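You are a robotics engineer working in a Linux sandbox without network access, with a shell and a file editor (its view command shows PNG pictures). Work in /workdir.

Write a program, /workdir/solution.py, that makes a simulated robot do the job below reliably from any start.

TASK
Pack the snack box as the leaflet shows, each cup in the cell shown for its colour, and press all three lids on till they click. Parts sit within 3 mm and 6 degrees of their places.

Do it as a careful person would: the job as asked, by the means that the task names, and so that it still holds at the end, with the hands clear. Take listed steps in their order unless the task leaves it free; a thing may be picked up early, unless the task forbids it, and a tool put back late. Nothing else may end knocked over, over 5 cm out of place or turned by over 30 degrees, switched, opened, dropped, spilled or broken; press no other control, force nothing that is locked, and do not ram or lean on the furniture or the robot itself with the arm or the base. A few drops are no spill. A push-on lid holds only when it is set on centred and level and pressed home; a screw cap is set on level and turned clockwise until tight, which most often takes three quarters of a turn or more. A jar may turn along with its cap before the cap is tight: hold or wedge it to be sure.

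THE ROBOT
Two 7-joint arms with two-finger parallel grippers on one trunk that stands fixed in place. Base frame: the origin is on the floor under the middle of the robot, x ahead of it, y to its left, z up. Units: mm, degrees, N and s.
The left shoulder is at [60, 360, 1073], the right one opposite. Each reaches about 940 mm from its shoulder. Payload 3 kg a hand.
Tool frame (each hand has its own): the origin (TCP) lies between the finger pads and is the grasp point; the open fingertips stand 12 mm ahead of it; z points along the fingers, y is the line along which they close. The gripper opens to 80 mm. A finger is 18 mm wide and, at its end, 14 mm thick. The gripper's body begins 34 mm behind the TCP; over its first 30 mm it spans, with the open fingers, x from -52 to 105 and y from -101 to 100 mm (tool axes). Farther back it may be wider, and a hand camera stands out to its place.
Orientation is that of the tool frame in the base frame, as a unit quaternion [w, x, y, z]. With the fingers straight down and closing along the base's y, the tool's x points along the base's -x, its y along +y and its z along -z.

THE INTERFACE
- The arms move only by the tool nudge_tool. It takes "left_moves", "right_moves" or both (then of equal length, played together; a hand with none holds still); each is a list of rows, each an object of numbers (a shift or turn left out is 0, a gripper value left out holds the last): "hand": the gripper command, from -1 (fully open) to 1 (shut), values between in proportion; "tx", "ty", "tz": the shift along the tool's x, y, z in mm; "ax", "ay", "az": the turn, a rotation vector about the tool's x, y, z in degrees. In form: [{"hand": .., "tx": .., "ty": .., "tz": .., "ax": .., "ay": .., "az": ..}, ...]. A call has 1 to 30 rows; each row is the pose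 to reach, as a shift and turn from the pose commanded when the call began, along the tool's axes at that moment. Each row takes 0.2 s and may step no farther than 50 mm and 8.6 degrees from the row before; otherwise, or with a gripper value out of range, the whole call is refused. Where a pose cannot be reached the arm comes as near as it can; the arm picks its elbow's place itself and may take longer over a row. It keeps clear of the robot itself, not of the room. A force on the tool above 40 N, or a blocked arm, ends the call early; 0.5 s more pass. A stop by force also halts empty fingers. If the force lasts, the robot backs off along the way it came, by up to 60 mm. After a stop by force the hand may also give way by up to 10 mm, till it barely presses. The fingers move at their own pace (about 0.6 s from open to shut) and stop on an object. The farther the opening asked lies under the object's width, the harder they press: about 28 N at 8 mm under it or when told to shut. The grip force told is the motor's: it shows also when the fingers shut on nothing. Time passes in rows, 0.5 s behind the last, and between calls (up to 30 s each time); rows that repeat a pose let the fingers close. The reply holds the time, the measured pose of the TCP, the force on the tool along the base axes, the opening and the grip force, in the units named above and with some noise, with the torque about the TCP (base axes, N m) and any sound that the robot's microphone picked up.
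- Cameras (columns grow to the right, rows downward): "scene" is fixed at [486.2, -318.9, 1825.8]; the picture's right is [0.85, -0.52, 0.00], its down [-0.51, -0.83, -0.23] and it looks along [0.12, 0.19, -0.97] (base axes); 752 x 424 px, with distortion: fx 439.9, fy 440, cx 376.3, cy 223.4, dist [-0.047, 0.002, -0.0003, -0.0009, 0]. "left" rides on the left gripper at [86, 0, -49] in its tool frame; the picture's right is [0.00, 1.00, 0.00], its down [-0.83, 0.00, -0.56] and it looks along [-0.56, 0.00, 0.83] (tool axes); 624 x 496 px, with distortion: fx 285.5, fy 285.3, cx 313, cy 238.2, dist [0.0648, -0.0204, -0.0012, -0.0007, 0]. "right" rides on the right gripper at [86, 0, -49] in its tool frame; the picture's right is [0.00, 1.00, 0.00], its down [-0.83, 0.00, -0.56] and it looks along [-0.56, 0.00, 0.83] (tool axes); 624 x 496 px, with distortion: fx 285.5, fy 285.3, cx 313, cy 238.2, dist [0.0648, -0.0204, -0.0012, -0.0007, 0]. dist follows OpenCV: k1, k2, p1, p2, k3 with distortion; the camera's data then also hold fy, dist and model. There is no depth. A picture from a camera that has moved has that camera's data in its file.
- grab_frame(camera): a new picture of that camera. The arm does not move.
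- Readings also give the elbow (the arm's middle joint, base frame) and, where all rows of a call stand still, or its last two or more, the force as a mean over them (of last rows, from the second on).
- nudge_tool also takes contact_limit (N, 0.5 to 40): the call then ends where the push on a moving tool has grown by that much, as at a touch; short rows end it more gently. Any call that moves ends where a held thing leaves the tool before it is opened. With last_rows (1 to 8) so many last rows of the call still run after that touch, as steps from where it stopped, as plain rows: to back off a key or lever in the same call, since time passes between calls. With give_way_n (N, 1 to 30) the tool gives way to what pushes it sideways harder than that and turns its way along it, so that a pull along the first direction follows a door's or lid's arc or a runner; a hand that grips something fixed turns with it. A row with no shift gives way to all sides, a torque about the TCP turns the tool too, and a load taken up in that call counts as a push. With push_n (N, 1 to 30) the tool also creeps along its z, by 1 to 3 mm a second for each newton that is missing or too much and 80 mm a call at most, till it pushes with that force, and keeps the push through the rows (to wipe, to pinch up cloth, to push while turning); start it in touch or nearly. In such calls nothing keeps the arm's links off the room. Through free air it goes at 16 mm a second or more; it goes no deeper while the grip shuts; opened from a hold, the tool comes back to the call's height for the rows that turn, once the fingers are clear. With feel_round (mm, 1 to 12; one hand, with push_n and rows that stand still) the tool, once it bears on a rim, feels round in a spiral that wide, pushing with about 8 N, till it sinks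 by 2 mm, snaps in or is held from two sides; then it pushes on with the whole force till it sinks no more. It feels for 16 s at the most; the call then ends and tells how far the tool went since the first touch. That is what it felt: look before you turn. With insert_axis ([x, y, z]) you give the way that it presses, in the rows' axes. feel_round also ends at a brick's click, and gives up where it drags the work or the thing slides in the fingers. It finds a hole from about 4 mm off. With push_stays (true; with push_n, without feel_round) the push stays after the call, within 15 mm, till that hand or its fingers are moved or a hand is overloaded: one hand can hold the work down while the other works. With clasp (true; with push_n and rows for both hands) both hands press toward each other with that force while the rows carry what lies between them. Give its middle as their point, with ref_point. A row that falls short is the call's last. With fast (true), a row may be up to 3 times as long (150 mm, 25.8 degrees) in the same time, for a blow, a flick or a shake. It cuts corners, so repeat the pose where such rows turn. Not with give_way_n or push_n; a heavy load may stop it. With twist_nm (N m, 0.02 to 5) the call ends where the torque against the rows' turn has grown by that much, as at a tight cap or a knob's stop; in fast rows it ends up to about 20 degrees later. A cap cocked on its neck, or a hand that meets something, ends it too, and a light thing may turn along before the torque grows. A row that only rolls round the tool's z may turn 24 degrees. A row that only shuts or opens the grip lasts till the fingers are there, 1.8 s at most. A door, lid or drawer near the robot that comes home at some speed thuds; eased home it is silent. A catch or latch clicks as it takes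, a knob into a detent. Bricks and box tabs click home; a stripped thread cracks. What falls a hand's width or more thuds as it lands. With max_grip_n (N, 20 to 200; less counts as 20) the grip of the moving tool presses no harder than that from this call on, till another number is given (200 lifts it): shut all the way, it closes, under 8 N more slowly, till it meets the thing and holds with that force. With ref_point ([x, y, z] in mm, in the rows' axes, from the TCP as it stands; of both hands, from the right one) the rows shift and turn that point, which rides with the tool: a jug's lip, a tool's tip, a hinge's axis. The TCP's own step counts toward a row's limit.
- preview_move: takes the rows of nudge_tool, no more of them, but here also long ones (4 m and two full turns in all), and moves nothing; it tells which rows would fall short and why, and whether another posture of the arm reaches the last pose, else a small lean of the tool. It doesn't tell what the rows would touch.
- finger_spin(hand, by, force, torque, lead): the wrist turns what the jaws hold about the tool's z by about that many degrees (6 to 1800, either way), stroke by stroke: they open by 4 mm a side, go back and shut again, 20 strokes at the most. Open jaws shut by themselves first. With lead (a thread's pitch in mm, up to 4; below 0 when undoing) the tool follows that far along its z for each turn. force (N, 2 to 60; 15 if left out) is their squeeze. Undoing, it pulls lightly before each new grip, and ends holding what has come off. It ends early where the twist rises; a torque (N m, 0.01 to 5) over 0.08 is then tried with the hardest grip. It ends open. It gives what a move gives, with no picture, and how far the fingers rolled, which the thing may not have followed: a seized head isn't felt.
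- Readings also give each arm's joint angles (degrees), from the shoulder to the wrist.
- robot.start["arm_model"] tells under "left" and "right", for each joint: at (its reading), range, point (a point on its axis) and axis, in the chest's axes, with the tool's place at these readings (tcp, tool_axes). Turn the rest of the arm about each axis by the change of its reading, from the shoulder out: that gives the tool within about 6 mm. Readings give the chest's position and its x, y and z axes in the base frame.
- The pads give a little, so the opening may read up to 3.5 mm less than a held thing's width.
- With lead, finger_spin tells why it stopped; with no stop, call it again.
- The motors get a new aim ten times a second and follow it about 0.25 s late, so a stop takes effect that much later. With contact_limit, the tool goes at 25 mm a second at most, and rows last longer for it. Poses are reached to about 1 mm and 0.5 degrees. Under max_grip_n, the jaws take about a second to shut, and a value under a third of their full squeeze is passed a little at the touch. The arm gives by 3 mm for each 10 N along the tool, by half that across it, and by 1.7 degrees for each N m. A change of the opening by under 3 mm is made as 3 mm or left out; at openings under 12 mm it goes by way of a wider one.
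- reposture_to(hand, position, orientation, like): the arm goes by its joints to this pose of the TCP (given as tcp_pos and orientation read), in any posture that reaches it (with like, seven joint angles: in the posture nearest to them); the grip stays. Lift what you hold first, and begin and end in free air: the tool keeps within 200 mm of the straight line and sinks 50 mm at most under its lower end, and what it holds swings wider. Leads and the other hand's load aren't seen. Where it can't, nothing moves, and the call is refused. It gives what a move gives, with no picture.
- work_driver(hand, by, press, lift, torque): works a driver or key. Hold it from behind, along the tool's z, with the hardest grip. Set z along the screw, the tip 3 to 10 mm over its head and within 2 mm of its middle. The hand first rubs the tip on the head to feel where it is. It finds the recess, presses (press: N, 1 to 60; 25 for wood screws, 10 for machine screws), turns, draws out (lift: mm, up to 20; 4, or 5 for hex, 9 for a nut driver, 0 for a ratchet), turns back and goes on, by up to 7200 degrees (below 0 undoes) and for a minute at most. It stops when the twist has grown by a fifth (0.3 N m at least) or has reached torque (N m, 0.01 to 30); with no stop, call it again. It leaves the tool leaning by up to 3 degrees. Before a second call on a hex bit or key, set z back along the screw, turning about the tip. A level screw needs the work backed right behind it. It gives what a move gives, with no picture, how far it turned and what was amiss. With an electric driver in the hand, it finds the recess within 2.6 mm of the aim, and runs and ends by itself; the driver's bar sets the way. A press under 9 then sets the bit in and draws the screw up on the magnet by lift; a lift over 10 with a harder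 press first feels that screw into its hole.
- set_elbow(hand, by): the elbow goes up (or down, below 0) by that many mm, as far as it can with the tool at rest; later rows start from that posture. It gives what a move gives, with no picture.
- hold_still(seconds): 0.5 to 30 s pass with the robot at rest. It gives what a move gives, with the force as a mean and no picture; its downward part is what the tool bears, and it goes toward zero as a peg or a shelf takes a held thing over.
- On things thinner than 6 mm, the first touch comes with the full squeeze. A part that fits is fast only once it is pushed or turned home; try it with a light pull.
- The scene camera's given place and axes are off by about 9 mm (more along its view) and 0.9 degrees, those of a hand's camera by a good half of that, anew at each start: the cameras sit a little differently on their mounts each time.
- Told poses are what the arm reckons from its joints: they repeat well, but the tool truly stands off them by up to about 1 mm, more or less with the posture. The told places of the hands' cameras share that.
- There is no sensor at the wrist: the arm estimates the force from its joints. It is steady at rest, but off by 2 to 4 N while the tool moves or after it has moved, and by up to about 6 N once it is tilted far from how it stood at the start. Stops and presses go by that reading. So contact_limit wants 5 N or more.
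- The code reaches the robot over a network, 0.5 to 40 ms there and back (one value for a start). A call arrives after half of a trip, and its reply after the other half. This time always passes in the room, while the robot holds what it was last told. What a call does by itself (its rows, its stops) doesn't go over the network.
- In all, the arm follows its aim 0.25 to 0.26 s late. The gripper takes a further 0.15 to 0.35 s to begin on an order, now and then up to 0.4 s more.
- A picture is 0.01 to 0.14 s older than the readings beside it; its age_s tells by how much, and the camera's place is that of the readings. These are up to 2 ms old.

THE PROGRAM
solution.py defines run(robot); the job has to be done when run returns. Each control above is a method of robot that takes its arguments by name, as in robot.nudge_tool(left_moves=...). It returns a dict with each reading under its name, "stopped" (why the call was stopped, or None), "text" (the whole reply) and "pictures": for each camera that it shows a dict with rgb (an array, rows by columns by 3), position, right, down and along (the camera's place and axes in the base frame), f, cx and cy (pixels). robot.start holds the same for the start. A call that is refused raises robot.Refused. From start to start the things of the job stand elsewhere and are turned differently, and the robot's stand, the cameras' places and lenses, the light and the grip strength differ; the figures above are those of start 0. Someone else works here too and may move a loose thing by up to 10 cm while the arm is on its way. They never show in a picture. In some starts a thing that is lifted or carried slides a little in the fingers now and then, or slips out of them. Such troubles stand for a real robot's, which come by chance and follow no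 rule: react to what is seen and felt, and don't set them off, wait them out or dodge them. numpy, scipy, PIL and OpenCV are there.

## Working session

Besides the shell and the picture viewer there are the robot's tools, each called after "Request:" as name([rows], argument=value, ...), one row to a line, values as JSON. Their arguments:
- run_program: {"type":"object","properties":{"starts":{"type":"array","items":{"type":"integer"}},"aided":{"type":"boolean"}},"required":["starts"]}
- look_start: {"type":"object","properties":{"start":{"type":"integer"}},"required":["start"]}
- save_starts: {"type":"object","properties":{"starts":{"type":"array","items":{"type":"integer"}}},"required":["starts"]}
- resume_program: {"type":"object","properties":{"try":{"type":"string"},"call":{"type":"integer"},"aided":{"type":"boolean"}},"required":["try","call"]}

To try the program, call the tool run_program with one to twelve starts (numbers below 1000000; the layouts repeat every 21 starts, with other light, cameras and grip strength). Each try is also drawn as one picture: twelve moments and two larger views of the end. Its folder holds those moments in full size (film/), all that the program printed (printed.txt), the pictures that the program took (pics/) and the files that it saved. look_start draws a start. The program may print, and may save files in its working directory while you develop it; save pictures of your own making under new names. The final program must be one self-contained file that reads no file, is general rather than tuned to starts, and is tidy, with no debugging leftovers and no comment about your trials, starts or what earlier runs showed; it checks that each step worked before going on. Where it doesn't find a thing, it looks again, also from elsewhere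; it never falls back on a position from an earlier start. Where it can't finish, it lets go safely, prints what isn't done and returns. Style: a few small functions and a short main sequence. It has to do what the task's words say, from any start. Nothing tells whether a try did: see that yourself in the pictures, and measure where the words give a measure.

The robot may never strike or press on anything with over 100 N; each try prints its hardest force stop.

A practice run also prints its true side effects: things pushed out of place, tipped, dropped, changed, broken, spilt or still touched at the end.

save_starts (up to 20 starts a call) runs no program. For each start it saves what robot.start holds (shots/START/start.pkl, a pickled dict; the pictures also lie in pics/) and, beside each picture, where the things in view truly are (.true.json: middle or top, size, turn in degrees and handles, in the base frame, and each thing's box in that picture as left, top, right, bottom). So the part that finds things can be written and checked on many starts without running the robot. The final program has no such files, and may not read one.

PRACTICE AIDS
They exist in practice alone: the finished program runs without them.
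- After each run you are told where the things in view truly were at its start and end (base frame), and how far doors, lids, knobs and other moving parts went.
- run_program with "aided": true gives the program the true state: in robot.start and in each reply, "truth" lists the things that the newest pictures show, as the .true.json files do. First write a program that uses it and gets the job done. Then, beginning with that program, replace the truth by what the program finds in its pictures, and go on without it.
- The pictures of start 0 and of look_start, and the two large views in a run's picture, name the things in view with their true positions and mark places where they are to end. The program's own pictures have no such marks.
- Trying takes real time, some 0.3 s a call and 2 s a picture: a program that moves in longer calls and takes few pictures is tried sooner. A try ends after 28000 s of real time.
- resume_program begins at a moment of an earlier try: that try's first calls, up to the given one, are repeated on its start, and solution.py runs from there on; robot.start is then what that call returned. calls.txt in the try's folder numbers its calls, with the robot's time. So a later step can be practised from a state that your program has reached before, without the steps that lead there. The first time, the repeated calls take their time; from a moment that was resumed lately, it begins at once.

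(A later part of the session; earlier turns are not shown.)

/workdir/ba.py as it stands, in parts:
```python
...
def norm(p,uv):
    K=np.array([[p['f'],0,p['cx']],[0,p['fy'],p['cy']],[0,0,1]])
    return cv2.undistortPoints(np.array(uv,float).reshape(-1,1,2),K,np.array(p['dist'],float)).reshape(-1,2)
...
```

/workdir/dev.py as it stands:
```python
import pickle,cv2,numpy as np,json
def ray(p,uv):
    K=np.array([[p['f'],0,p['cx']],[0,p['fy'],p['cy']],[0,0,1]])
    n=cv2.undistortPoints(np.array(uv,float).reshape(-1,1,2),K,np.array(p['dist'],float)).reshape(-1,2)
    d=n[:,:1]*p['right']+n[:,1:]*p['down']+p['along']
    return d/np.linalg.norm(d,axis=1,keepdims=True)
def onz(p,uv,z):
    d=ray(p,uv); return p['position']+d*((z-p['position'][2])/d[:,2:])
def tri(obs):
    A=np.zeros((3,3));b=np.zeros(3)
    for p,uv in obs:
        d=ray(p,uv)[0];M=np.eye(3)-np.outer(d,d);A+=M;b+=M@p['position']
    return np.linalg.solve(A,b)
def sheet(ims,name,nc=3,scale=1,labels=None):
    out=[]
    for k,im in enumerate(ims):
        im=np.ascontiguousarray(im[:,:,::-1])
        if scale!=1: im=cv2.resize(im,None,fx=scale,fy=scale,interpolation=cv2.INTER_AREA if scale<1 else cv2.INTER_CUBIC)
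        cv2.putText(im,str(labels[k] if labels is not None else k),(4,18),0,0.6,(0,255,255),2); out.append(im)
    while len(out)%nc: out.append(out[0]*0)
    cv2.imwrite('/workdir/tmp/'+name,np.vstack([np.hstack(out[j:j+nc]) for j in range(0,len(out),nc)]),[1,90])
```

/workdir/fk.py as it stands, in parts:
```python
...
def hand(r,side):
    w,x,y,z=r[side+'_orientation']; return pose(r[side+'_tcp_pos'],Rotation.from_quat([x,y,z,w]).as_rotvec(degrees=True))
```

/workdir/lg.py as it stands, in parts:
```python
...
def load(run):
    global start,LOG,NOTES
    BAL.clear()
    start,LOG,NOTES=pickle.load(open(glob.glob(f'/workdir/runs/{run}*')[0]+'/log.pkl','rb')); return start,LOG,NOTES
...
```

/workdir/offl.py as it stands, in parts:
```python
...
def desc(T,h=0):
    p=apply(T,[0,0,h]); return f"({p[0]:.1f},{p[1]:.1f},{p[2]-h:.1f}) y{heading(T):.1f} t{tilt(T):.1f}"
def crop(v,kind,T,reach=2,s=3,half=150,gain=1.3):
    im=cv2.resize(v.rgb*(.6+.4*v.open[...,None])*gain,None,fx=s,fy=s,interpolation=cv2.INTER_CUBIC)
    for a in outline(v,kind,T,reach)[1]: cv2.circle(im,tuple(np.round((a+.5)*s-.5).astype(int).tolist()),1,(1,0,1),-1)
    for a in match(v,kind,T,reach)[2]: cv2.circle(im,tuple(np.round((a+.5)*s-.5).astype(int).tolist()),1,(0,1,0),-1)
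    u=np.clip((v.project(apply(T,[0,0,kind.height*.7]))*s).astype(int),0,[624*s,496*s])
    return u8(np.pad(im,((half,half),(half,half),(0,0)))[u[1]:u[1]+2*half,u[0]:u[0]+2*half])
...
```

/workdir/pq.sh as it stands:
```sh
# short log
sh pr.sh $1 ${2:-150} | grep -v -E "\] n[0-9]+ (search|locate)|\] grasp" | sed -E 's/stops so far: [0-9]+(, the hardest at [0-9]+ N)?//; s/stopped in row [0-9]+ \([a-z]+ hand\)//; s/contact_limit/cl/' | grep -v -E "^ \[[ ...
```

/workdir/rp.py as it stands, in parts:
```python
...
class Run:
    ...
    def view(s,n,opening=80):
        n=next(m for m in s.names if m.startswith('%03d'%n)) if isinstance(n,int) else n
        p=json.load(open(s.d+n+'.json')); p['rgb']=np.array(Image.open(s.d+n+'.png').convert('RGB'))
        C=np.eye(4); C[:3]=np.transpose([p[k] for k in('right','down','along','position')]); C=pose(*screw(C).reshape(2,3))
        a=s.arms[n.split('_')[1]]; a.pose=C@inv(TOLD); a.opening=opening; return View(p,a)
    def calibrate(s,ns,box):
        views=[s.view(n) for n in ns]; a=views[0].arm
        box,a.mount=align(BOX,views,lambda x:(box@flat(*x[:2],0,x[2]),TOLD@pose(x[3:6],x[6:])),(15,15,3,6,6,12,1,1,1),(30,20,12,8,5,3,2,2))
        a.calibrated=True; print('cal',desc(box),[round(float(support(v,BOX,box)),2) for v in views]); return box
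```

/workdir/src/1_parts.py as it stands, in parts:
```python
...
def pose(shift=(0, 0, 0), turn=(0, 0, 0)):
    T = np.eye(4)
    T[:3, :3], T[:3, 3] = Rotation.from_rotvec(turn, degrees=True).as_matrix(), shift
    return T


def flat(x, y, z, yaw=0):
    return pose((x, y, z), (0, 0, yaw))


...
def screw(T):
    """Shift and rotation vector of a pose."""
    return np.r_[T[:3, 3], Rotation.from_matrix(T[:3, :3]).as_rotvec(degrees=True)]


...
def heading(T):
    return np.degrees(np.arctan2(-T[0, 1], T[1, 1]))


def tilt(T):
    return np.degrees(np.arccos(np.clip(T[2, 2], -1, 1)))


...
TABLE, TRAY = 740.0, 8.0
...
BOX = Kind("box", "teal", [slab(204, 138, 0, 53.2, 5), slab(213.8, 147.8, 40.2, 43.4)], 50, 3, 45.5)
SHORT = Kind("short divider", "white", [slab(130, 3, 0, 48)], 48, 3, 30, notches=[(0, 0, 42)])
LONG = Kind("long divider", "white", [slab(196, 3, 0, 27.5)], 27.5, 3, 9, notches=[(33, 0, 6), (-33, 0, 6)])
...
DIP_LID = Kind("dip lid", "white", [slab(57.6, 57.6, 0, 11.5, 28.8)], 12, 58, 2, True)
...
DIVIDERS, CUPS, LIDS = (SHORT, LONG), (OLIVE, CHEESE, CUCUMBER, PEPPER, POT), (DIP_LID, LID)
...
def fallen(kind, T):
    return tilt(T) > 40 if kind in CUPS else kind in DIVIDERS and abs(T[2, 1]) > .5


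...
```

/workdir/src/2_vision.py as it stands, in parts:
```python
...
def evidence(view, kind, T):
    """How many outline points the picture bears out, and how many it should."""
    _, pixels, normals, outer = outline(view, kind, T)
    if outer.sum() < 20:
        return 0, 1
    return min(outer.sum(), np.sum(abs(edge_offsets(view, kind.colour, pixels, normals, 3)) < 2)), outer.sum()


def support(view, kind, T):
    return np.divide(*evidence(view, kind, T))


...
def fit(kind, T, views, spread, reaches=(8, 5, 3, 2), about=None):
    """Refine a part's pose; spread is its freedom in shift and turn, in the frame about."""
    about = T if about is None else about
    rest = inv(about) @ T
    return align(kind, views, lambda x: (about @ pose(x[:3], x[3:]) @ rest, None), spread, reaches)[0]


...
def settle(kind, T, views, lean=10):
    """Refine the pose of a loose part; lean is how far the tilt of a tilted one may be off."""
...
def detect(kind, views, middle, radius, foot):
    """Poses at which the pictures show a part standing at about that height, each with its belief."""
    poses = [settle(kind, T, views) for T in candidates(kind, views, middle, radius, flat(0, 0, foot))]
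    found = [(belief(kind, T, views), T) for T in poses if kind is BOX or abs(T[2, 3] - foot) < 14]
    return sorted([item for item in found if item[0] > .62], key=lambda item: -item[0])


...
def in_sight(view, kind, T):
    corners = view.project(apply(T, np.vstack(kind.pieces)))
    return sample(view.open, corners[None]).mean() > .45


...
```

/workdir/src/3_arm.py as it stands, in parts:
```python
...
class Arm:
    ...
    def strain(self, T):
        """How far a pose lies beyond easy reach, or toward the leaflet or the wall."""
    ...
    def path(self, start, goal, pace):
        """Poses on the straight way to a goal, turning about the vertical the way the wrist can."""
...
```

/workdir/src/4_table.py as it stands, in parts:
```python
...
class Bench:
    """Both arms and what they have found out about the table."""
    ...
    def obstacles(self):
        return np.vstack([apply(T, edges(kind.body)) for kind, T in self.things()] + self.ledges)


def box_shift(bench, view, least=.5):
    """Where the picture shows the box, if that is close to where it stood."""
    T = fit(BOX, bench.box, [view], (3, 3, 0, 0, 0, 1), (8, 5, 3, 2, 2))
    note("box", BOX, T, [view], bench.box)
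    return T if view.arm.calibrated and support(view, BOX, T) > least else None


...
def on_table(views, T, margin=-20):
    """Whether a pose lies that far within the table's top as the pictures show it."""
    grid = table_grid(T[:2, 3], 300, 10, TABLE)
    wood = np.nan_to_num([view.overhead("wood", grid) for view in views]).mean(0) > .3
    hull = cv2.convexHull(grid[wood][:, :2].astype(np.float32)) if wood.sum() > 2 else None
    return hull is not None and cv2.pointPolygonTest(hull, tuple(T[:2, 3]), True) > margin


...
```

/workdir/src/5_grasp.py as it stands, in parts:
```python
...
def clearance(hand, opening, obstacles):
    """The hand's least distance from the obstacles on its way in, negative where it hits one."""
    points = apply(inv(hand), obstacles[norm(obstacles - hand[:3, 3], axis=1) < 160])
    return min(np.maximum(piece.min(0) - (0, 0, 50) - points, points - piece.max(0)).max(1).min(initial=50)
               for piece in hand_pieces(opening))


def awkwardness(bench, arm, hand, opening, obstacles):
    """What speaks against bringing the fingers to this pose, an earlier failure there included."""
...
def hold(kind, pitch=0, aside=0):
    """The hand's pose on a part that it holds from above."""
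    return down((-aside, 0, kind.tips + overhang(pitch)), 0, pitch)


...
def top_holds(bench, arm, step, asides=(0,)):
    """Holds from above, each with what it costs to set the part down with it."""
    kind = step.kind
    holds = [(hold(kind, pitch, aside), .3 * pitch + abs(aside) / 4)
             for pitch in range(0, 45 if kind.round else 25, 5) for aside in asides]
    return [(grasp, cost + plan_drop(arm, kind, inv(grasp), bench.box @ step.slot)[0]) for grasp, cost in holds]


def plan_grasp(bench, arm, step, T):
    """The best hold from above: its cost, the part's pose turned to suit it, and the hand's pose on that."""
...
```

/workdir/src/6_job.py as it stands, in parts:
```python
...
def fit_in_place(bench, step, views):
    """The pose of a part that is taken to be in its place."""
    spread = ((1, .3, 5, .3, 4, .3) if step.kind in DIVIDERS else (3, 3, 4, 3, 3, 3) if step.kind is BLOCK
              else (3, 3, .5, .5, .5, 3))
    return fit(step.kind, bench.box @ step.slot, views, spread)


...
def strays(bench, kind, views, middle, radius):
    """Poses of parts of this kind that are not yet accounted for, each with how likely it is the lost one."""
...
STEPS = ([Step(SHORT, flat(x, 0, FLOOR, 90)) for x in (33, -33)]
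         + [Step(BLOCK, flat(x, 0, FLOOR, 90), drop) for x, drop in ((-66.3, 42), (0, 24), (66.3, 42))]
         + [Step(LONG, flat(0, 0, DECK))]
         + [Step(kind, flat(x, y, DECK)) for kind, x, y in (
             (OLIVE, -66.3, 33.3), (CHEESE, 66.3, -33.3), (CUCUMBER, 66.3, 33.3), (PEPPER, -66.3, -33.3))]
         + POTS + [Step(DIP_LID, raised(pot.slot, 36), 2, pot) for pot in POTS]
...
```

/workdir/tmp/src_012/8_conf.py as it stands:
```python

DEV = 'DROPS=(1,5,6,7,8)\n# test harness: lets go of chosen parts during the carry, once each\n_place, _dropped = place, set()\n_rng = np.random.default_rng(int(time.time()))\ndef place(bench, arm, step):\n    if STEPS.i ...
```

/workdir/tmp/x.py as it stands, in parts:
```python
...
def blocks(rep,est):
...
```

View /workdir/tmp/s102.png

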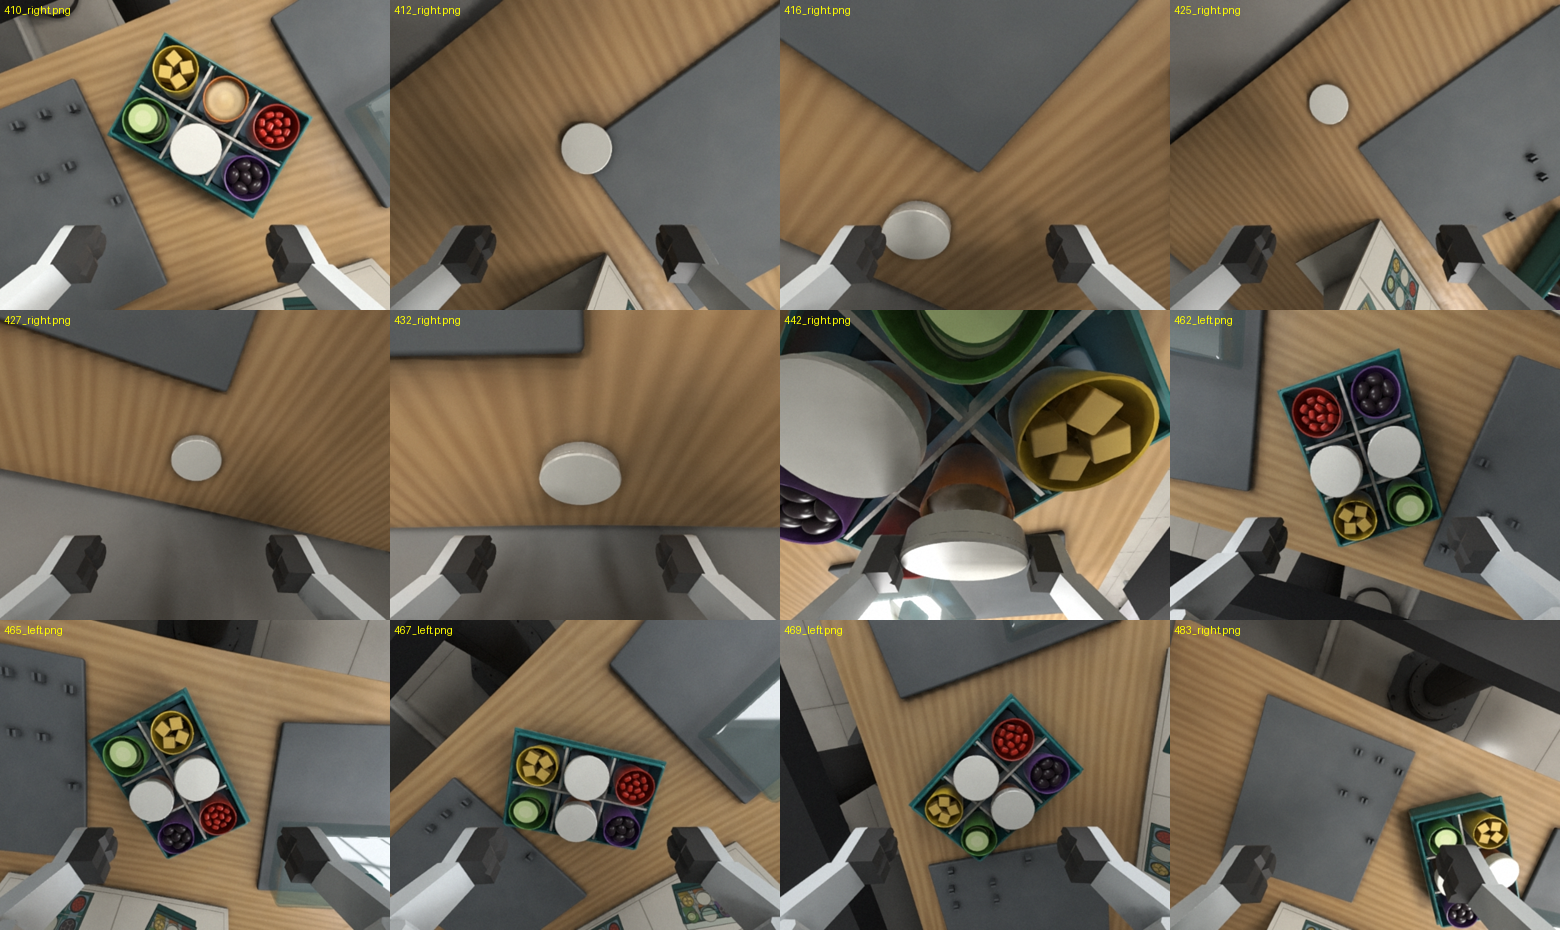

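View /workdir/tmp/s103.png

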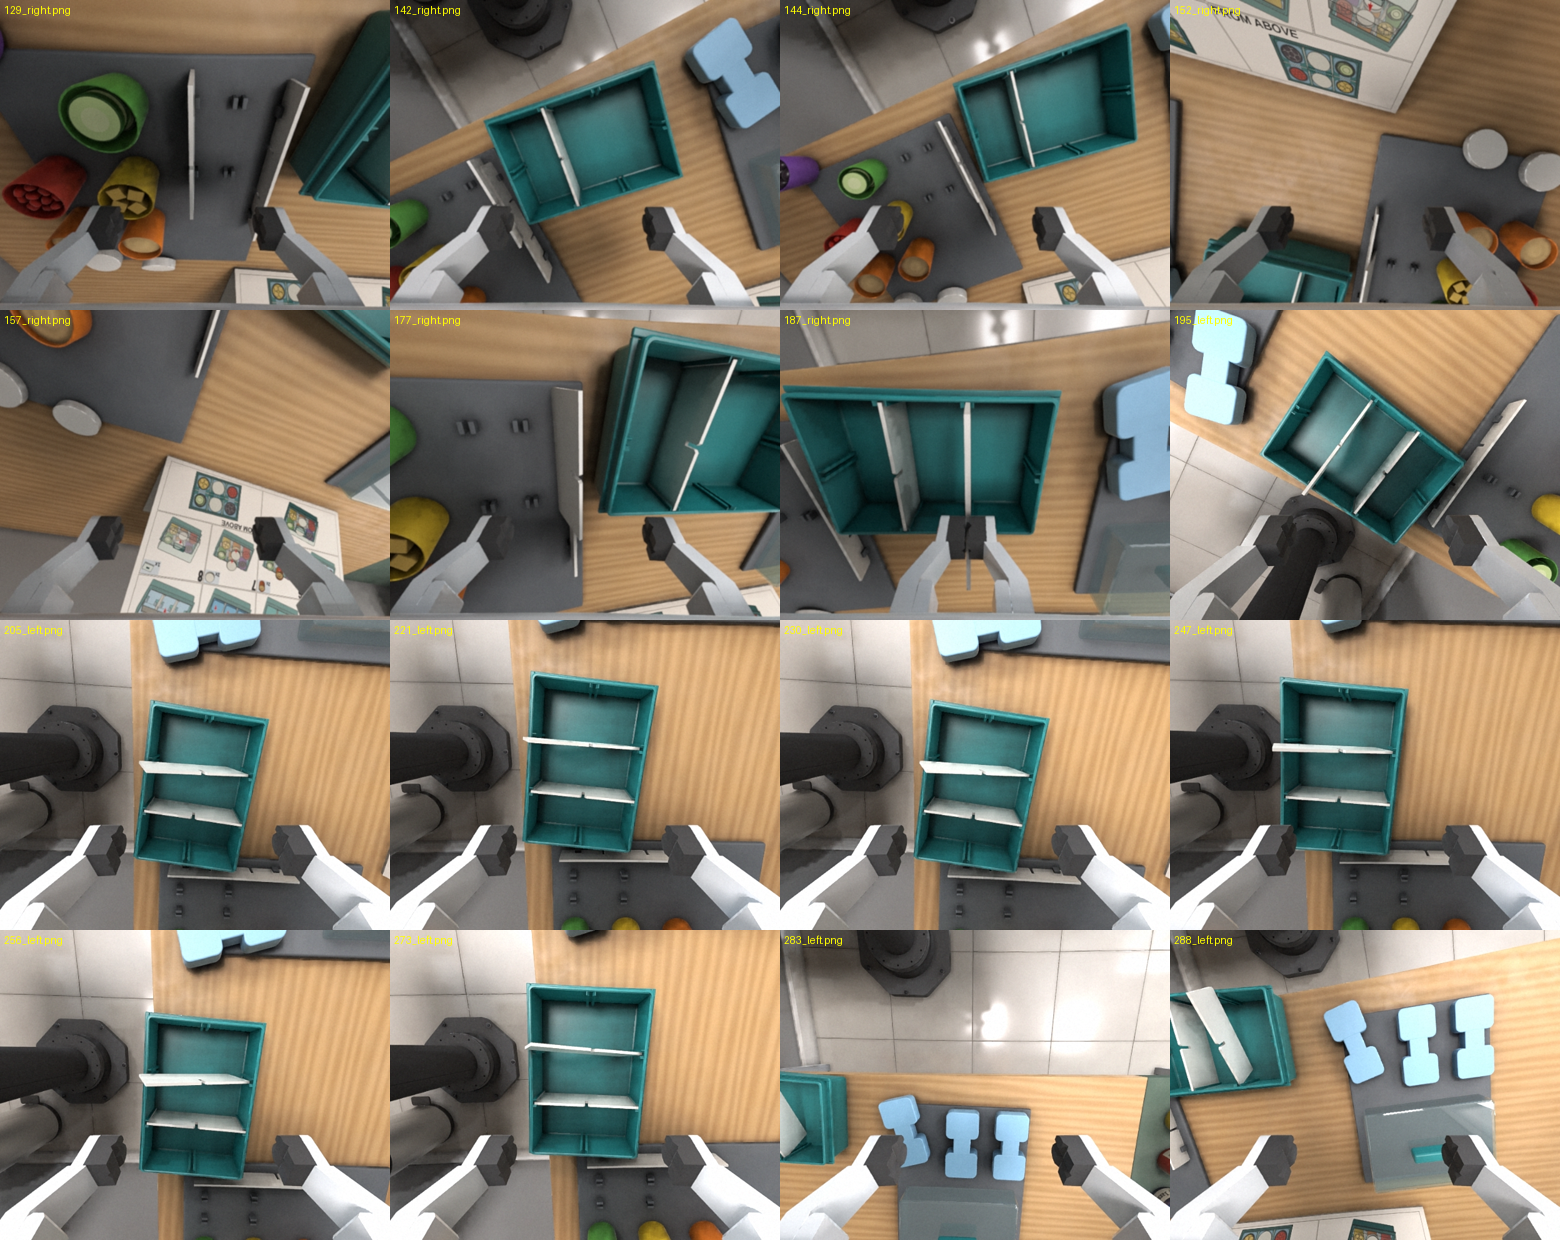

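```bash
cd /workdir && cat offl.py; cat mk.sh; cat ed.py; cat src/8_conf* | head -20; ls runs/033_start102/pics | grep png | head -34 | tr '\n' ' '; echo; ls runs/033_start103/pics | grep png | head -34 | tr '\n' ' '
```

```text
import pickle,glob,numpy as np,cv2,time
from dev import sheet
np.set_printoptions(linewidth=200,suppress=True,precision=2)
exec(''.join(open(f).read() for f in sorted(glob.glob('/workdir/src/[1-7]*.py'))))
class FA:
    def __init__(s,T,mount,opening,cal=True): s.pose,s.mount,s.opening,s.calibrated=T,mount,opening,cal; s.balance=None
def draw(v,kind,T,im=None,col=(1,0,1),s=1):
    if im is None: im=cv2.resize(v.rgb*(.6+.4*v.open[...,None]),None,fx=s,fy=s,interpolation=cv2.INTER_CUBIC)
    for a in outline(v,kind,T)[1]: cv2.circle(im,tuple(np.round((a+.5)*s-.5).astype(int).tolist()),1 if s>1 else 0,col,-1)
    return im
def u8(im): return (np.clip(im,0,1)*255).astype(np.uint8)
def desc(T,h=0):
    p=apply(T,[0,0,h]); return f"({p[0]:.1f},{p[1]:.1f},{p[2]-h:.1f}) y{heading(T):.1f} t{tilt(T):.1f}"
def crop(v,kind,T,reach=2,s=3,half=150,gain=1.3):
    im=cv2.resize(v.rgb*(.6+.4*v.open[...,None])*gain,None,fx=s,fy=s,interpolation=cv2.INTER_CUBIC)
    for a in outline(v,kind,T,reach)[1]: cv2.circle(im,tuple(np.round((a+.5)*s-.5).astype(int).tolist()),1,(1,0,1),-1)
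    for a in match(v,kind,T,reach)[2]: cv2.circle(im,tuple(np.round((a+.5)*s-.5).astype(int).tolist()),1,(0,1,0),-1)
    u=np.clip((v.project(apply(T,[0,0,kind.height*.7]))*s).astype(int),0,[624*s,496*s])
    return u8(np.pad(im,((half,half),(half,half),(0,0)))[u[1]:u[1]+2*half,u[0]:u[0]+2*half])
def note(*a): pass
# sh mk.sh [python lines for the test harness] [harness file]
cd /workdir; python3 - "$1" "$2" <<'P'
import sys
t=sys.argv[1]+'\n'+(open(sys.argv[2]).read() if sys.argv[2] else '')
open('src/8_conf.py','w').write('\nDEV = '+repr(t)+'\n')
P
cat src/[1-9]*.py > solution.py; python3 -c "import runpy; runpy.run_path('solution.py')"
def sub(f,a,b,n=1):
    f='/workdir/src/'+f; s=open(f).read(); assert s.count(a)==n or n==0 and a in s,(f,a,s.count(a)); open(f,'w').write(s.replace(a,b))
def between(f,a,b,new):
    f='/workdir/src/'+f; s=open(f).read(); i=s.index(a); j=s.index(b,i) if b else len(s); open(f,'w').write(s[:i]+new+s[j:])

DEV = 'VERBOSE=False\n# test harness: blocks are let go askew over their cells\nSTEPS[:] = STEPS[:5]\n_rng = np.random.default_rng(); _lower, _done = lower, set()\ndef lower(arm, step, slot):\n    if step.kind is not BLOCK or step in _done: return _lower(arm, step, slot)\n    _done.add(step); s = lambda: _rng.choice([-1, 1]); u = _rng.random()\n    off = (pose((s() * _rng.uniform(9, 14), 0, 51)) if u < .3 else pose((0, s() * _rng.uniform(4, 7), 51)) if u < .45\n           else pose((0, s() * _rng.uniform(2.5, 3.5), 51), (0, 0, s() * _rng.uniform(2.5, 4))))\n    print("TEST askew", screw(off))\n    arm.reach(raised(slot @ off, 15) @ inv(arm.load.held)); arm.move(slot @ off @ inv(arm.load.held), 3, contact_limit=7)\n    return True\n'
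000_left.png 000_right.png 000_scene.png 004_left.png 006_left.png 009_left.png 011_left.png 013_left.png 017_right.png 020_right.png 022_right.png 024_right.png 028_left.png 032_left.png 034_left.png 037_left.png 039_left.png 041_left.png 044_left.png 046_left.png 048_left.png 052_right.png 056_right.png 058_right.png 061_right.png 063_right.png 065_right.png 068_right.png 070_right.png 074_right.png 077_right.png 079_right.png 090_right.png 105_right.png 
000_left.png 000_right.png 000_scene.png 004_left.png 008_left.png 010_left.png 012_left.png 014_left.png 019_right.png 022_right.png 024_right.png 026_right.png 030_left.png 046_left.png 049_left.png 052_left.png 054_left.png 056_left.png 059_left.png 061_left.png 063_left.png 066_left.png 068_left.png 072_right.png 076_right.png 078_right.png 081_right.png 083_right.png 085_right.png 088_right.png 090_right.png 094_right.png 097_right.png 100_right.png 
```

```bash
cd /workdir && cat src/9_dev*; cat hang.txt; cat drop.txt; cat pt.sh
```

```text
# ---------------------------------------------------------------- practice-only logging
import pickle, sys, traceback, time
np.set_printoptions(linewidth=250, suppress=True, precision=1)
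LOG, NOTES = [], []
def desc(T):
    return f"({T[0,3]:.1f},{T[1,3]:.1f},{T[2,3]:.1f}) y{heading(T):.1f} t{tilt(T):.1f}"
def note(what, *a):
    if a and isinstance(a[0], Kind):
        kind, T, views = a[:3]
        s = f"{what} {kind.name} {desc(T)} sup {[round(float(support(v, kind, T)), 2) for v in views]}"
        if len(a) > 3: s += f" off {screw(inv(a[3]) @ T)}"
        truth = next((r['truth'] for n, k, r in LOG[::-1] if isinstance(r, dict) and 'truth' in r), None)
        if truth:
            truth = truth['things'] if isinstance(truth, dict) else truth
            mid = apply(T, (0, 0, 27 if kind is BOX else kind.height / 2))
            c = [t for t in truth if t['name'].endswith(kind.name)]
            if c:
                t = min(c, key=lambda t: norm(t['centre'] - mid))
                s += f" | true-est {t['centre'] - mid} y{t['yaw']} t{t['tilt']}"
        NOTES.append((what, kind.name, T, [(v.index, v.hand, v.arm.mount, v.gap) for v in views]))
        print(f"[{len(LOG)}] n{len(NOTES) - 1}", s)
    else:
        print(f"[{len(LOG)}]", what, *a)
_init = View.__init__
def _vinit(self, picture, arm):
    _init(self, picture, arm); self.index, self.gap = len(LOG) - 1, arm.opening
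View.__init__ = _vinit
class Tap:
    def __init__(s, robot):
        s.robot, s.start, s.Refused = robot, robot.start, robot.Refused
    def __getattr__(s, name):
        def call(**kw):
            r = getattr(s.robot, name)(**kw)
            LOG.append((name, kw, r))
            odd = [l for l in r['text'].split('\n') if not l.startswith(('t:', 'left_', 'right_', 'chest', 'taken', 'left joints', 'right joints'))]
            side = 'left' if 'left_moves' in kw else 'right'
            odd = [l for l in odd if not l.startswith("stops so far")]
            if name != "set_elbow" and odd or VERBOSE and name == 'nudge_tool' and (len(kw) > 1 or 'hand' in kw[side + '_moves'][0]):
                print(f"   [{len(LOG) - 1}] {side} t{r.get('t')}", {k: v for k, v in kw.items() if 'moves' not in k}, r.get(side + '_tcp_pos'), 'F', r.get(side + '_contact_force'), 'open', r.get(side + '_opening'), r.get(side + '_gripper_force'), ' / '.join(odd).replace(': the force on the tool changed by as much as was asked', ' TOUCH').split('; the commanded')[0][:230])
            return r
        return call
VERBOSE = False
exec(DEV)
_run = run
def run(robot):
    try:
        _run(Tap(robot))
    except Exception:
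        traceback.print_exc(file=sys.stdout)
    pickle.dump((robot.start, LOG, NOTES), open('log.pkl', 'wb'))
    print('cpu', time.process_time(), '\n' + ' ' * 3000)
# test harness: blocks are let go askew over their cells
STEPS[:] = STEPS[:5]
_rng = np.random.default_rng(); _lower, _done = lower, set()
def lower(arm, step, slot):
    if step.kind is not BLOCK or step in _done: return _lower(arm, step, slot)
    _done.add(step); s = lambda: _rng.choice([-1, 1]); u = _rng.random()
    off = (pose((s() * _rng.uniform(9, 14), 0, 51)) if u < .3 else pose((0, s() * _rng.uniform(4, 7), 51)) if u < .45
           else pose((0, s() * _rng.uniform(2.5, 3.5), 51), (0, 0, s() * _rng.uniform(2.5, 4))))
    print("TEST askew", screw(off))
    arm.reach(raised(slot @ off, 15) @ inv(arm.load.held)); arm.move(slot @ off @ inv(arm.load.held), 3, contact_limit=7)
    return True
# test harness: lets go of chosen parts during the carry, once each
_place, _dropped, ALL = place, set(), list(STEPS)
STEPS[:] = [ALL[n] for n in globals().get('KEEP', range(15))]
_rng = np.random.default_rng()
DROPS = [n for n in DROPS if _rng.random() < globals().get("P", 1)]
def place(bench, arm, step):
    if ALL.index(step) in DROPS and step not in _dropped:
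        _dropped.add(step)
        start = arm.aim
        way = list(arm.path(arm.aim, arm.lifted(start), 25))
        arm.aim = way[-1]
        slot = step.slot @ plan_drop(arm, step.kind, arm.load.held, bench.box @ step.slot)[1]
        rest = list(arm.path(arm.aim, arm.lifted(bench.box @ slot @ inv(arm.load.held)), 25))
        arm.aim = start
        k = len(way) - 2 + int(_rng.random() ** 1.3 * len(rest) * .7)
        poses = (way + rest)[:k + 4]
        if step.kind in CUPS and globals().get('TIP'):
            k = max(k, len(way)); poses = (way + rest)[:k]
            arm.move(poses[-1], 25); start = arm.aim
            poses, k = [raised(start, 4 * n) @ pose(turn=(0, 8 * n, 0)) for n in (1, 2, 3, 4, 5, 5, 5, 5)], 5
        rows = [dict(zip(ROW, screw(inv(start) @ T).tolist())) for T in poses]
        for row in rows[k:]:
            row['hand'] = float(np.clip(1 - (arm.opening + 14) / 40, -1, 1))
        arm.load = None
        arm.send(rows[:30])
        raise Trouble(f"TEST drop at row {k}/{len(way)}+{len(rest)}", arm.pose[:3, 3])
    return _place(bench, arm, step)
_pack = pack
def pack(bench, step):
    try:
        _pack(bench, step)
    except Lost as e:
        print("TEST gave up:", step.kind.name, e)
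        let_go(bench)
        if step.kind in DIVIDERS + (BLOCK,) or step.kind is POT: raise
# trouble lines only
for r in "$@"; do echo "== $r"; sh pq.sh $r 170 | grep -v -E "^ ?\[[0-9]+\]|^cpu" | uniq -c | cut -c1-130; done
```

```bash
cd /workdir && ls shots | tr '\n' ' '; cat > ob.py <<'E'
# an offline bench on the pictures of a run
from rp import *
class Stub:
    Refused=KeyError
    def __init__(s,n): s.start=pickle.load(open(f'/workdir/shots/{n}/start.pkl','rb'))
def bench_for(run,layout,box,left,right):
    R=Run(run); b=Bench(Stub(layout)); box=flat(box[0],box[1],TABLE,box[2])
    R.calibrate(left,box); b.box=R.calibrate(right,box)
    for a in b.arms: a.mount=R.arms[a.side].mount; a.calibrated=True
    return R,b
E
cat > tmp/a.py <<'E'
import sys; sys.path.insert(0,'/workdir')
from ob import *
R,b=bench_for('033_start102',18,(480,4,37),[32,34,37,39,41,44,46,48],[56,58,61,63,65,68,70,74])
b.box=flat(482,2,TABLE,-143+0)
for yaw in (-143,):
    b.box=flat(482,2,TABLE,yaw); b.box=box_shift(b,R.view(462)); print(desc(b.box))
b.packed=STEPS[:13]; b.last_seen=np.array([461,30,830.]); b.left.far=800; b.left.leaflet=(-200,200)
print([ (s.kind.name,desc(b.box@s.slot)) for s in STEPS[12:14]])
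views=[R.view(n) for n in (465,467,469)]
T0=fit_in_place(b,STEPS[13],views); print('unhidden',desc(T0),[support(v,DIP_LID,T0) for v in views],[in_sight(v,DIP_LID,T0) for v in views])
f=strays(b,DIP_LID,views,b.last_seen,250)
for s,T in sorted(f,key=lambda i:-i[0])[:4]: print(round(s,2),desc(T))
T=fit_in_place(b,STEPS[13],views); print(desc(T),[evidence(v,DIP_LID,T) for v in views],[in_sight(v,DIP_LID,T) for v in views],on_table(views,T))
Image.fromarray(np.hstack([crop(v,DIP_LID,T,half=200) for v in views])).save('tmp/o.png')
E
python3 tmp/a.py
```

```text
0 1 10 11 12 13 14 15 16 17 18 19 2 3 4 5 6 7 8 9 cal (481.6,4.3,740.0) y36.7 t0.0 [1.0, 1.0, 1.0, 0.99, 1.0, 1.0, 0.8, 0.97]
cal (480.5,5.1,740.0) y36.8 t0.0 [1.0, 1.0, 1.0, 0.94, 1.0, 0.98, 0.94, 0.99]
(482.8,2.5,740.0) y-142.6 t0.0
[('dip lid', '(503.1,-23.9,800.0) y-142.6 t0.0'), ('dip lid', '(462.6,29.0,800.0) y-142.6 t0.0')]
unhidden (463.0,29.2,801.2) y-142.6 t0.2 [np.float64(0.87), np.float64(1.0), np.float64(1.0)] [np.True_, np.True_, np.True_]
0.42 (562.6,305.1,743.1) y-7.1 t42.9
0.41 (320.3,168.0,825.4) y-3.8 t70.5
0.37 (523.8,220.9,792.5) y0.8 t60.0
0.37 (262.6,121.2,750.6) y-5.1 t9.4
(462.7,31.1,800.0) y-142.7 t0.0 [(np.int64(39), np.int64(39)), (np.int64(25), np.int64(25)), (np.int64(23), np.int64(23))] [np.False_, np.False_, np.False_] True
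```

View /workdir/tmp/o.png

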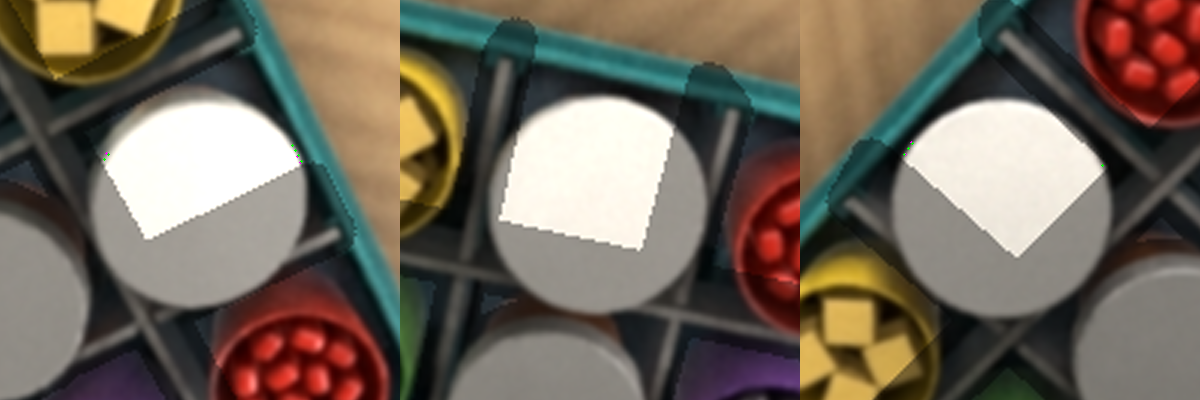

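```bash
cd /workdir && cat > tmp/a.py <<'E'
import sys; sys.path.insert(0,'/workdir')
from ob import *
R,b=bench_for('033_start102',18,(480,4,37),[32,34,37,39,41,44,46,48],[56,58,61,63,65,68,70,74])
ims=[]
for n in (397,442):
    v=R.view(n,57); 
    pitch=round(np.degrees(np.arcsin(v.hand[2,0]))/5)*5
    held=inv(hold(DIP_LID,pitch)); T0=v.hand@held
    T=fit(DIP_LID,T0,[v],(3,1,3,2,6,0),(16,10,6,4,3,2),T0@DIP_LID.middle)
    print(n,pitch,desc(T0),screw(inv(T0)@T),support(v,DIP_LID,T)); ims+= [crop(v,DIP_LID,T0,half=200,s=2,gain=1),crop(v,DIP_LID,T,half=200,s=2,gain=1)]
Image.fromarray(np.hstack(ims)).save('tmp/o.png')
R,b=bench_for('033_start103',19,(640,30,-97),[52,54,56,59,61,63,66,68],[76,78,81,83,85,88,90,94])
b.box=box_shift(b,R.view(195)); print(desc(b.box))
b.packed=STEPS[:1]; b.last_seen=np.array([640,60,830.])
for a in b.arms: a.far=980; a.leaflet=(-200,300); a.wall=-460
b.loose=[(LONG,flat(700,-105,748,0))]
views=[R.view(n) for n in (198,200,202)]
f=sorted(strays(b,SHORT,views,b.last_seen,250),key=lambda i:-i[0])
for s,T in f[:4]: print(round(s,2),desc(T),T[2,:3],fallen(SHORT,T))
v=R.view(205); T=settle(SHORT,f[0][1],[v],.5); print(desc(T),T[2,:3],support(v,SHORT,T))
pickle.dump((T,b.box),open('tmp/t103.pkl','wb'))
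for arm in b.arms:
    c,TT,g=plan_grasp(b,arm,STEPS[1],T); print(arm.side,c,TT[2,:3],(TT@g)[2,:3])
    ob=b.obstacles()
    for turn in (0,180):
        for g,d in top_holds(b,arm,STEPS[1]):
            h=T@flat(0,0,0,turn)@g; print(turn,h[2,:3],round(d,1),round(arm.strain(h),1),round(clearance(h,19,ob),1),round(awkwardness(b,arm,h,19,ob),1))
E
python3 tmp/a.py
```

```text
cal (481.6,4.3,740.0) y36.7 t0.0 [1.0, 1.0, 1.0, 0.99, 1.0, 1.0, 0.8, 0.97]
cal (480.5,5.1,740.0) y36.8 t0.0 [1.0, 1.0, 1.0, 0.94, 1.0, 0.98, 0.94, 0.99]
397 0 (501.9,-23.8,819.4) y-7.1 t0.1 [ 1.01  0.37  0.07  1.26 -0.34  0.  ] 0.7430167597765364
442 0 (462.0,30.3,818.3) y83.1 t0.4 [ 3.74  0.21  0.13 -0.27 11.33  0.  ] 0.808641975308642
cal (639.3,34.8,740.0) y-96.9 t0.0 [1.0, 1.0, 0.99, 1.0, 0.99, 0.94, 0.99, 1.0]
cal (638.1,33.5,740.0) y-96.9 t0.0 [0.99, 0.99, 1.0, 0.99, 1.0, 1.0, 0.98, 0.99]
(638.9,32.6,740.0) y-96.1 t0.0
0.97 (645.7,64.3,814.1) y174.7 t154.9 [-0.42 -0.   -0.91] False
0.97 (645.7,64.3,814.1) y174.7 t154.9 [-0.42 -0.   -0.91] False
0.75 (662.1,62.7,806.6) y174.4 t155.7 [-0.41 -0.01 -0.91] False
0.59 (547.4,218.8,793.1) y-89.6 t84.7 [0.   1.   0.09] True
(645.8,64.7,814.1) y174.7 t154.9 [-0.42 -0.   -0.91] 1.0
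left 1959.158968647982 [-0.42 -0.   -0.91] [ 0.18 -0.    0.98]
0 [ 0.42 -0.    0.91] 0.7 51.0 -13.4 1999.8
0 [ 0.34 -0.    0.94] 2.2 54.7 -9.7 2002.9
0 [ 0.26 -0.    0.97] 3.7 58.8 -7.2 1987.8
0 [ 0.18 -0.    0.98] 5.2 63.1 -4.5 1954.0
0 [ 0.09 -0.    1.  ] 6.7 84.9 -1.7 2118.8
180 [-0.42  0.    0.91] 0.7 51.0 -13.4 2314.9
180 [-0.5   0.    0.87] 2.2 47.8 -14.7 2430.7
180 [-0.58  0.    0.82] 3.7 45.2 -16.7 2525.1
180 [-0.64  0.    0.76] 5.2 43.0 -19.6 2597.5
180 [-0.71  0.    0.71] 6.7 41.3 -22.4 2646.9
right 2138.4477265222354 [-0.42 -0.   -0.91] [ 0.42 -0.    0.91]
0 [ 0.42 -0.    0.91] 1.4 62.1 -13.4 2137.0
0 [ 0.34 -0.    0.94] 2.9 81.4 -9.7 2436.0
0 [ 0.26 -0.    0.97] 4.4 100.9 -7.2 2713.5
0 [ 0.18 -0.    0.98] 5.9 120.3 -4.5 2967.5
0 [ 0.09 -0.    1.  ] 7.4 139.8 -1.7 3196.8
180 [-0.42  0.    0.91] 1.4 81.2 -13.4 2529.0
180 [-0.5   0.    0.87] 2.9 56.9 -14.7 2467.2
180 [-0.58  0.    0.82] 4.4 48.3 -16.7 2537.8
180 [-0.64  0.    0.76] 5.9 41.4 -19.6 2591.4
180 [-0.71  0.    0.71] 7.4 35.9 -22.4 2625.2
```

View /workdir/tmp/o.png

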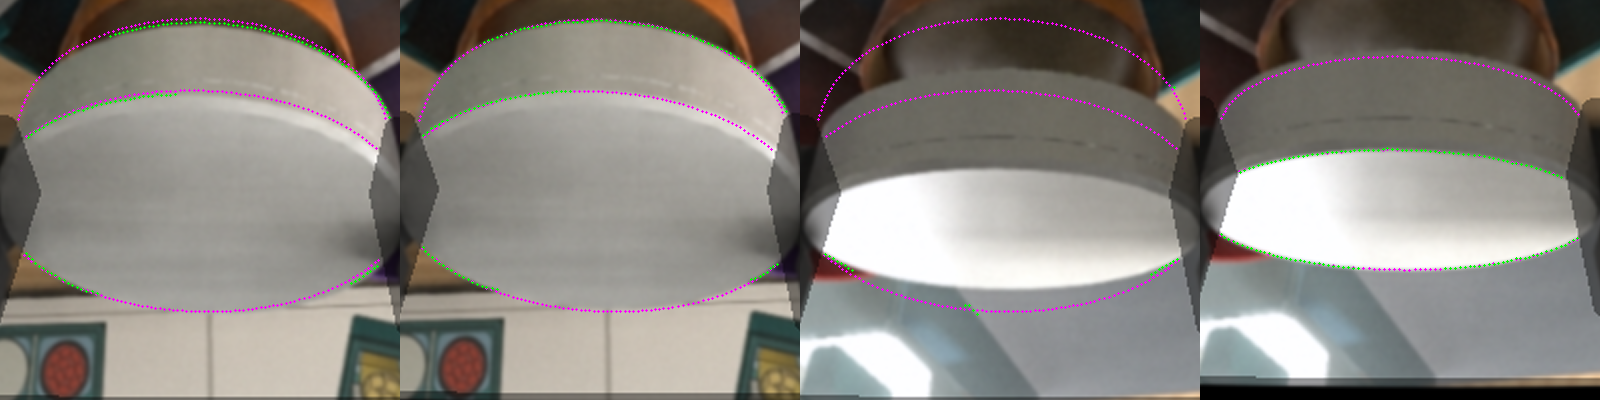

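```bash
cd /workdir && nproc && cat > slides.py <<'E'
import sys,os; os.environ['OMP_NUM_THREADS']='1'; os.environ['OPENBLAS_NUM_THREADS']='1'
from ob import *
from itertools import groupby
from multiprocessing import Pool
cv2.setNumThreads(1)
def one(run):
    R=Run(run); blocks=[(k,[int(n[:3]) for n in g]) for k,g in groupby(R.names,lambda n:n.split('_')[1])]
    i=next(i for i,(k,g) in enumerate(blocks) if k=='left' and len(g)>=9)
    ns=blocks[i+1][1][1:9]; v=R.view(ns[1]); box=detect(BOX,[v],(620,0),350,TABLE)[0][1]; box=flat(*box[:2,3],TABLE,heading(box))
    import io,contextlib
    with contextlib.redirect_stdout(io.StringIO()): box=R.calibrate(ns,box)
    out=[]
    for n in R.names:
        if 'right' not in n or int(n[:3])<=ns[-1]: continue
        p=json.load(open(R.d+n+'.json')); C=np.eye(4); C[:3]=np.transpose([p[k] for k in('right','down','along','position')]); H=pose(*screw(C).reshape(2,3))@inv(TOLD)
        pitch=round(np.degrees(np.arcsin(H[2,0]))/5)*5
        if not 0<=pitch<=40 or norm((H-box)[:2,3])>130: continue
        c=[]
        for kind in DIVIDERS+CUPS+(DIP_LID,):
            held=inv(hold(kind,pitch)); T0=H@held
            if abs(T0[2,3]-819)<1.5 and tilt(T0)<1.5:
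                v=R.view(n,kind.width)
                T=fit(kind,T0,[v],(3,.5,3,.5,8,.5),(16,10,6,4,3,2),v.hand)
                c.append((support(v,kind,T),support(v,kind,T0),kind.name,screw(inv(T0)@T),pitch,evidence(v,kind,T)[1]))
        if c: out.append((run,n)+max(c,key=lambda x:x[0]))
    return out
if __name__=='__main__':
    runs=[r for r in sorted(os.listdir('runs')) if r[:3] in('027','029','032','033')]
    res=sum(Pool(4).map(one,runs),[]); pickle.dump(res,open('tmp/slides.pkl','wb'))
    for k in dict.fromkeys(r[4] for r in res):
        a=np.array([np.r_[r[5][[0,2,4]],r[2],r[3],r[7]] for r in res if r[4]==k]); print(k,len(a),'median',np.median(a,0),'p90 dev',np.percentile(abs(a-np.median(a,0)),90,axis=0))
    for r in res:
        if norm(r[5][[0,2]])>2.5 or abs(r[5][4])>3: print(r[0],r[1][:3],r[4],r[6],r[5][[0,2,4]],'%.2f<-%.2f'%r[2:4])
E
timeout 550 python3 slides.py 2>&1 | tail -70
```

```text
2
032_start85 401 hummus pot 5 [-15.61  -9.31  17.3 ] 0.31<-0.02
032_start85 448 dip lid 0 [-1.48  2.16  0.45] 0.96<-0.50
032_start86 138 short divider 5 [ 2.55  2.73 -0.41] 0.68<-0.55
032_start86 272 olive cup 20 [ 7.57 -0.39 -8.02] 0.24<-0.05
032_start86 336 short divider 0 [-4.22  0.95  5.92] 0.01<-0.00
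032_start86 358 short divider 0 [ 3.38  1.4  -1.55] 0.04<-0.03
032_start86 380 short divider 0 [ 4.23  0.29 -4.83] 0.03<-0.01
032_start88 094 short divider 5 [-6.4   2.42 19.91] 0.58<-0.58
032_start88 273 olive cup 0 [-10.26  -5.21   9.63] 0.17<-0.02
032_start88 394 hummus pot 5 [-15.45  -6.76  17.93] 0.23<-0.03
032_start89 347 pepper cup 0 [ -9.7  -13.9    3.66] 0.34<-0.03
032_start90 113 short divider 0 [-1.76  4.82  3.81] 0.53<-0.39
032_start90 143 short divider 0 [-1.18  2.39  1.82] 0.62<-0.50
032_start90 315 olive cup 0 [-8.96 -8.79  7.27] 0.23<-0.04
032_start90 415 hummus pot 5 [-15.89  -6.01  15.5 ] 0.31<-0.02
032_start90 450 hummus pot 5 [-14.57  -8.46  16.23] 0.31<-0.03
032_start90 507 dip lid 10 [  2.43  -2.   -15.12] 0.48<-0.73
032_start91 138 short divider 0 [ 3.8  -3.51 -4.62] 0.51<-0.47
032_start91 285 olive cup 0 [-11.13  -9.46   8.43] 0.24<-0.02
032_start92 110 short divider 0 [-4.2  -4.61  8.22] 0.57<-0.09
032_start92 138 short divider 0 [11.39 -4.15 -9.24] 0.72<-0.56
032_start92 362 cheese cup 0 [-8.76  1.58 11.28] 0.13<-0.04
032_start92 418 pepper cup 0 [-5.11  2.87  8.35] 0.09<-0.07
032_start93 107 short divider 5 [-1.57 -7.04  7.51] 0.59<-0.84
032_start93 246 long divider 0 [-0.24  3.83  0.83] 0.65<-0.60
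032_start93 328 cucumber cup 0 [ -9.6  -10.89   7.74] 0.23<-0.02
032_start93 452 dip lid 5 [-0.31  2.74 -1.18] 0.77<-0.24
032_start94 110 short divider 5 [-1.15 -7.72  6.57] 0.85<-0.86
032_start94 138 short divider 5 [-0.84 -5.17  6.1 ] 0.71<-0.55
032_start94 245 long divider 0 [-1.84 -3.11  4.49] 0.82<-0.57
032_start94 284 olive cup 0 [-11.38  -6.46  11.6 ] 0.17<-0.02
032_start94 319 cheese cup 0 [ -8.53 -14.5    5.39] 0.27<-0.03
032_start94 365 pepper cup 5 [-0.53  0.55  4.11] 0.92<-0.92
032_start95 111 short divider 0 [-1.42  3.45 -0.03] 0.76<-0.74
033_start100 091 short divider 5 [ 29.94   3.89 -37.07] 0.46<-0.82
033_start100 289 cheese cup 0 [-10.6   -7.52   7.85] 0.17<-0.03
033_start101 112 short divider 0 [-1.4   3.91  3.62] 0.31<-0.34
033_start101 417 pepper cup 0 [-10.04  -7.6    7.73] 0.23<-0.03
033_start102 227 long divider 10 [-3.02  2.56 10.82] 0.86<-0.93
033_start102 350 hummus pot 5 [-14.13 -10.54  10.9 ] 0.23<-0.02
033_start102 442 dip lid 0 [-4.42  2.56  9.11] 0.37<-0.06
033_start103 110 short divider 0 [ 0.21 -7.06  4.99] 0.83<-0.86
033_start103 187 short divider 10 [-3.1  -3.03 -3.43] 0.82<-0.62
033_start104 092 short divider 5 [-9.94 -5.44 14.29] 0.80<-0.52
033_start104 121 short divider 5 [-1.66  1.95  6.75] 0.64<-0.22
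033_start104 315 cucumber cup 0 [ -9.76 -10.28   6.37] 0.24<-0.03
033_start105 140 short divider 0 [ 6.54 -0.98 -7.65] 0.44<-0.64
033_start105 296 olive cup 0 [-1.31  2.43  2.12] 0.66<-0.46
033_start105 307 olive cup 0 [-10.28  -2.93   9.95] 0.16<-0.03
033_start105 342 cheese cup 0 [ -8.99 -14.81   4.57] 0.35<-0.02
033_start105 436 hummus pot 5 [-16.25 -11.47  16.37] 0.26<-0.03
033_start106 333 pepper cup 0 [-11.01  -8.94   7.35] 0.25<-0.03
033_start107 245 long divider 0 [ 4.16 -2.48 -9.53] 0.52<-0.64
033_start107 359 pepper cup 0 [-1.46  0.22  4.26] 0.96<-0.65
033_start107 371 pepper cup 0 [-7.26  3.19 10.31] 0.08<-0.02
033_start107 440 dip lid 15 [-0.87  2.66 -2.13] 0.60<-0.60
033_start107 467 dip lid 5 [ 0.67  0.27 -4.08] 0.63<-0.19
033_start96 091 short divider 10 [-0.83 -3.46  3.83] 0.72<-0.71
033_start96 315 cheese cup 5 [-13.16 -10.63   6.79] 0.33<-0.04
033_start97 259 long divider 0 [ 0.14  2.91 -0.41] 0.82<-0.49
033_start97 318 cheese cup 0 [-10.32  -6.62   8.77] 0.16<-0.03
033_start98 124 short divider 0 [-0.56 -3.69  2.97] 0.81<-0.96
033_start98 287 olive cup 0 [-10.15  -3.44  10.77] 0.17<-0.04
033_start98 324 cheese cup 0 [ -9.07 -14.68   5.49] 0.38<-0.03
033_start98 348 cucumber cup 5 [-0.88  0.23  5.98] 0.78<-0.72
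033_start98 358 cucumber cup 0 [-10.29  -9.23   7.94] 0.26<-0.02
033_start98 393 pepper cup 0 [-9.21 -0.34  9.94] 0.12<-0.04
033_start99 241 long divider 0 [-6.99 -7.41 14.54] 0.89<-0.67
033_start99 354 pepper cup 0 [-10.63  -7.2    8.53] 0.25<-0.04
033_start99 389 hummus pot 5 [-14.79  -7.85  12.8 ] 0.30<-0.02
```

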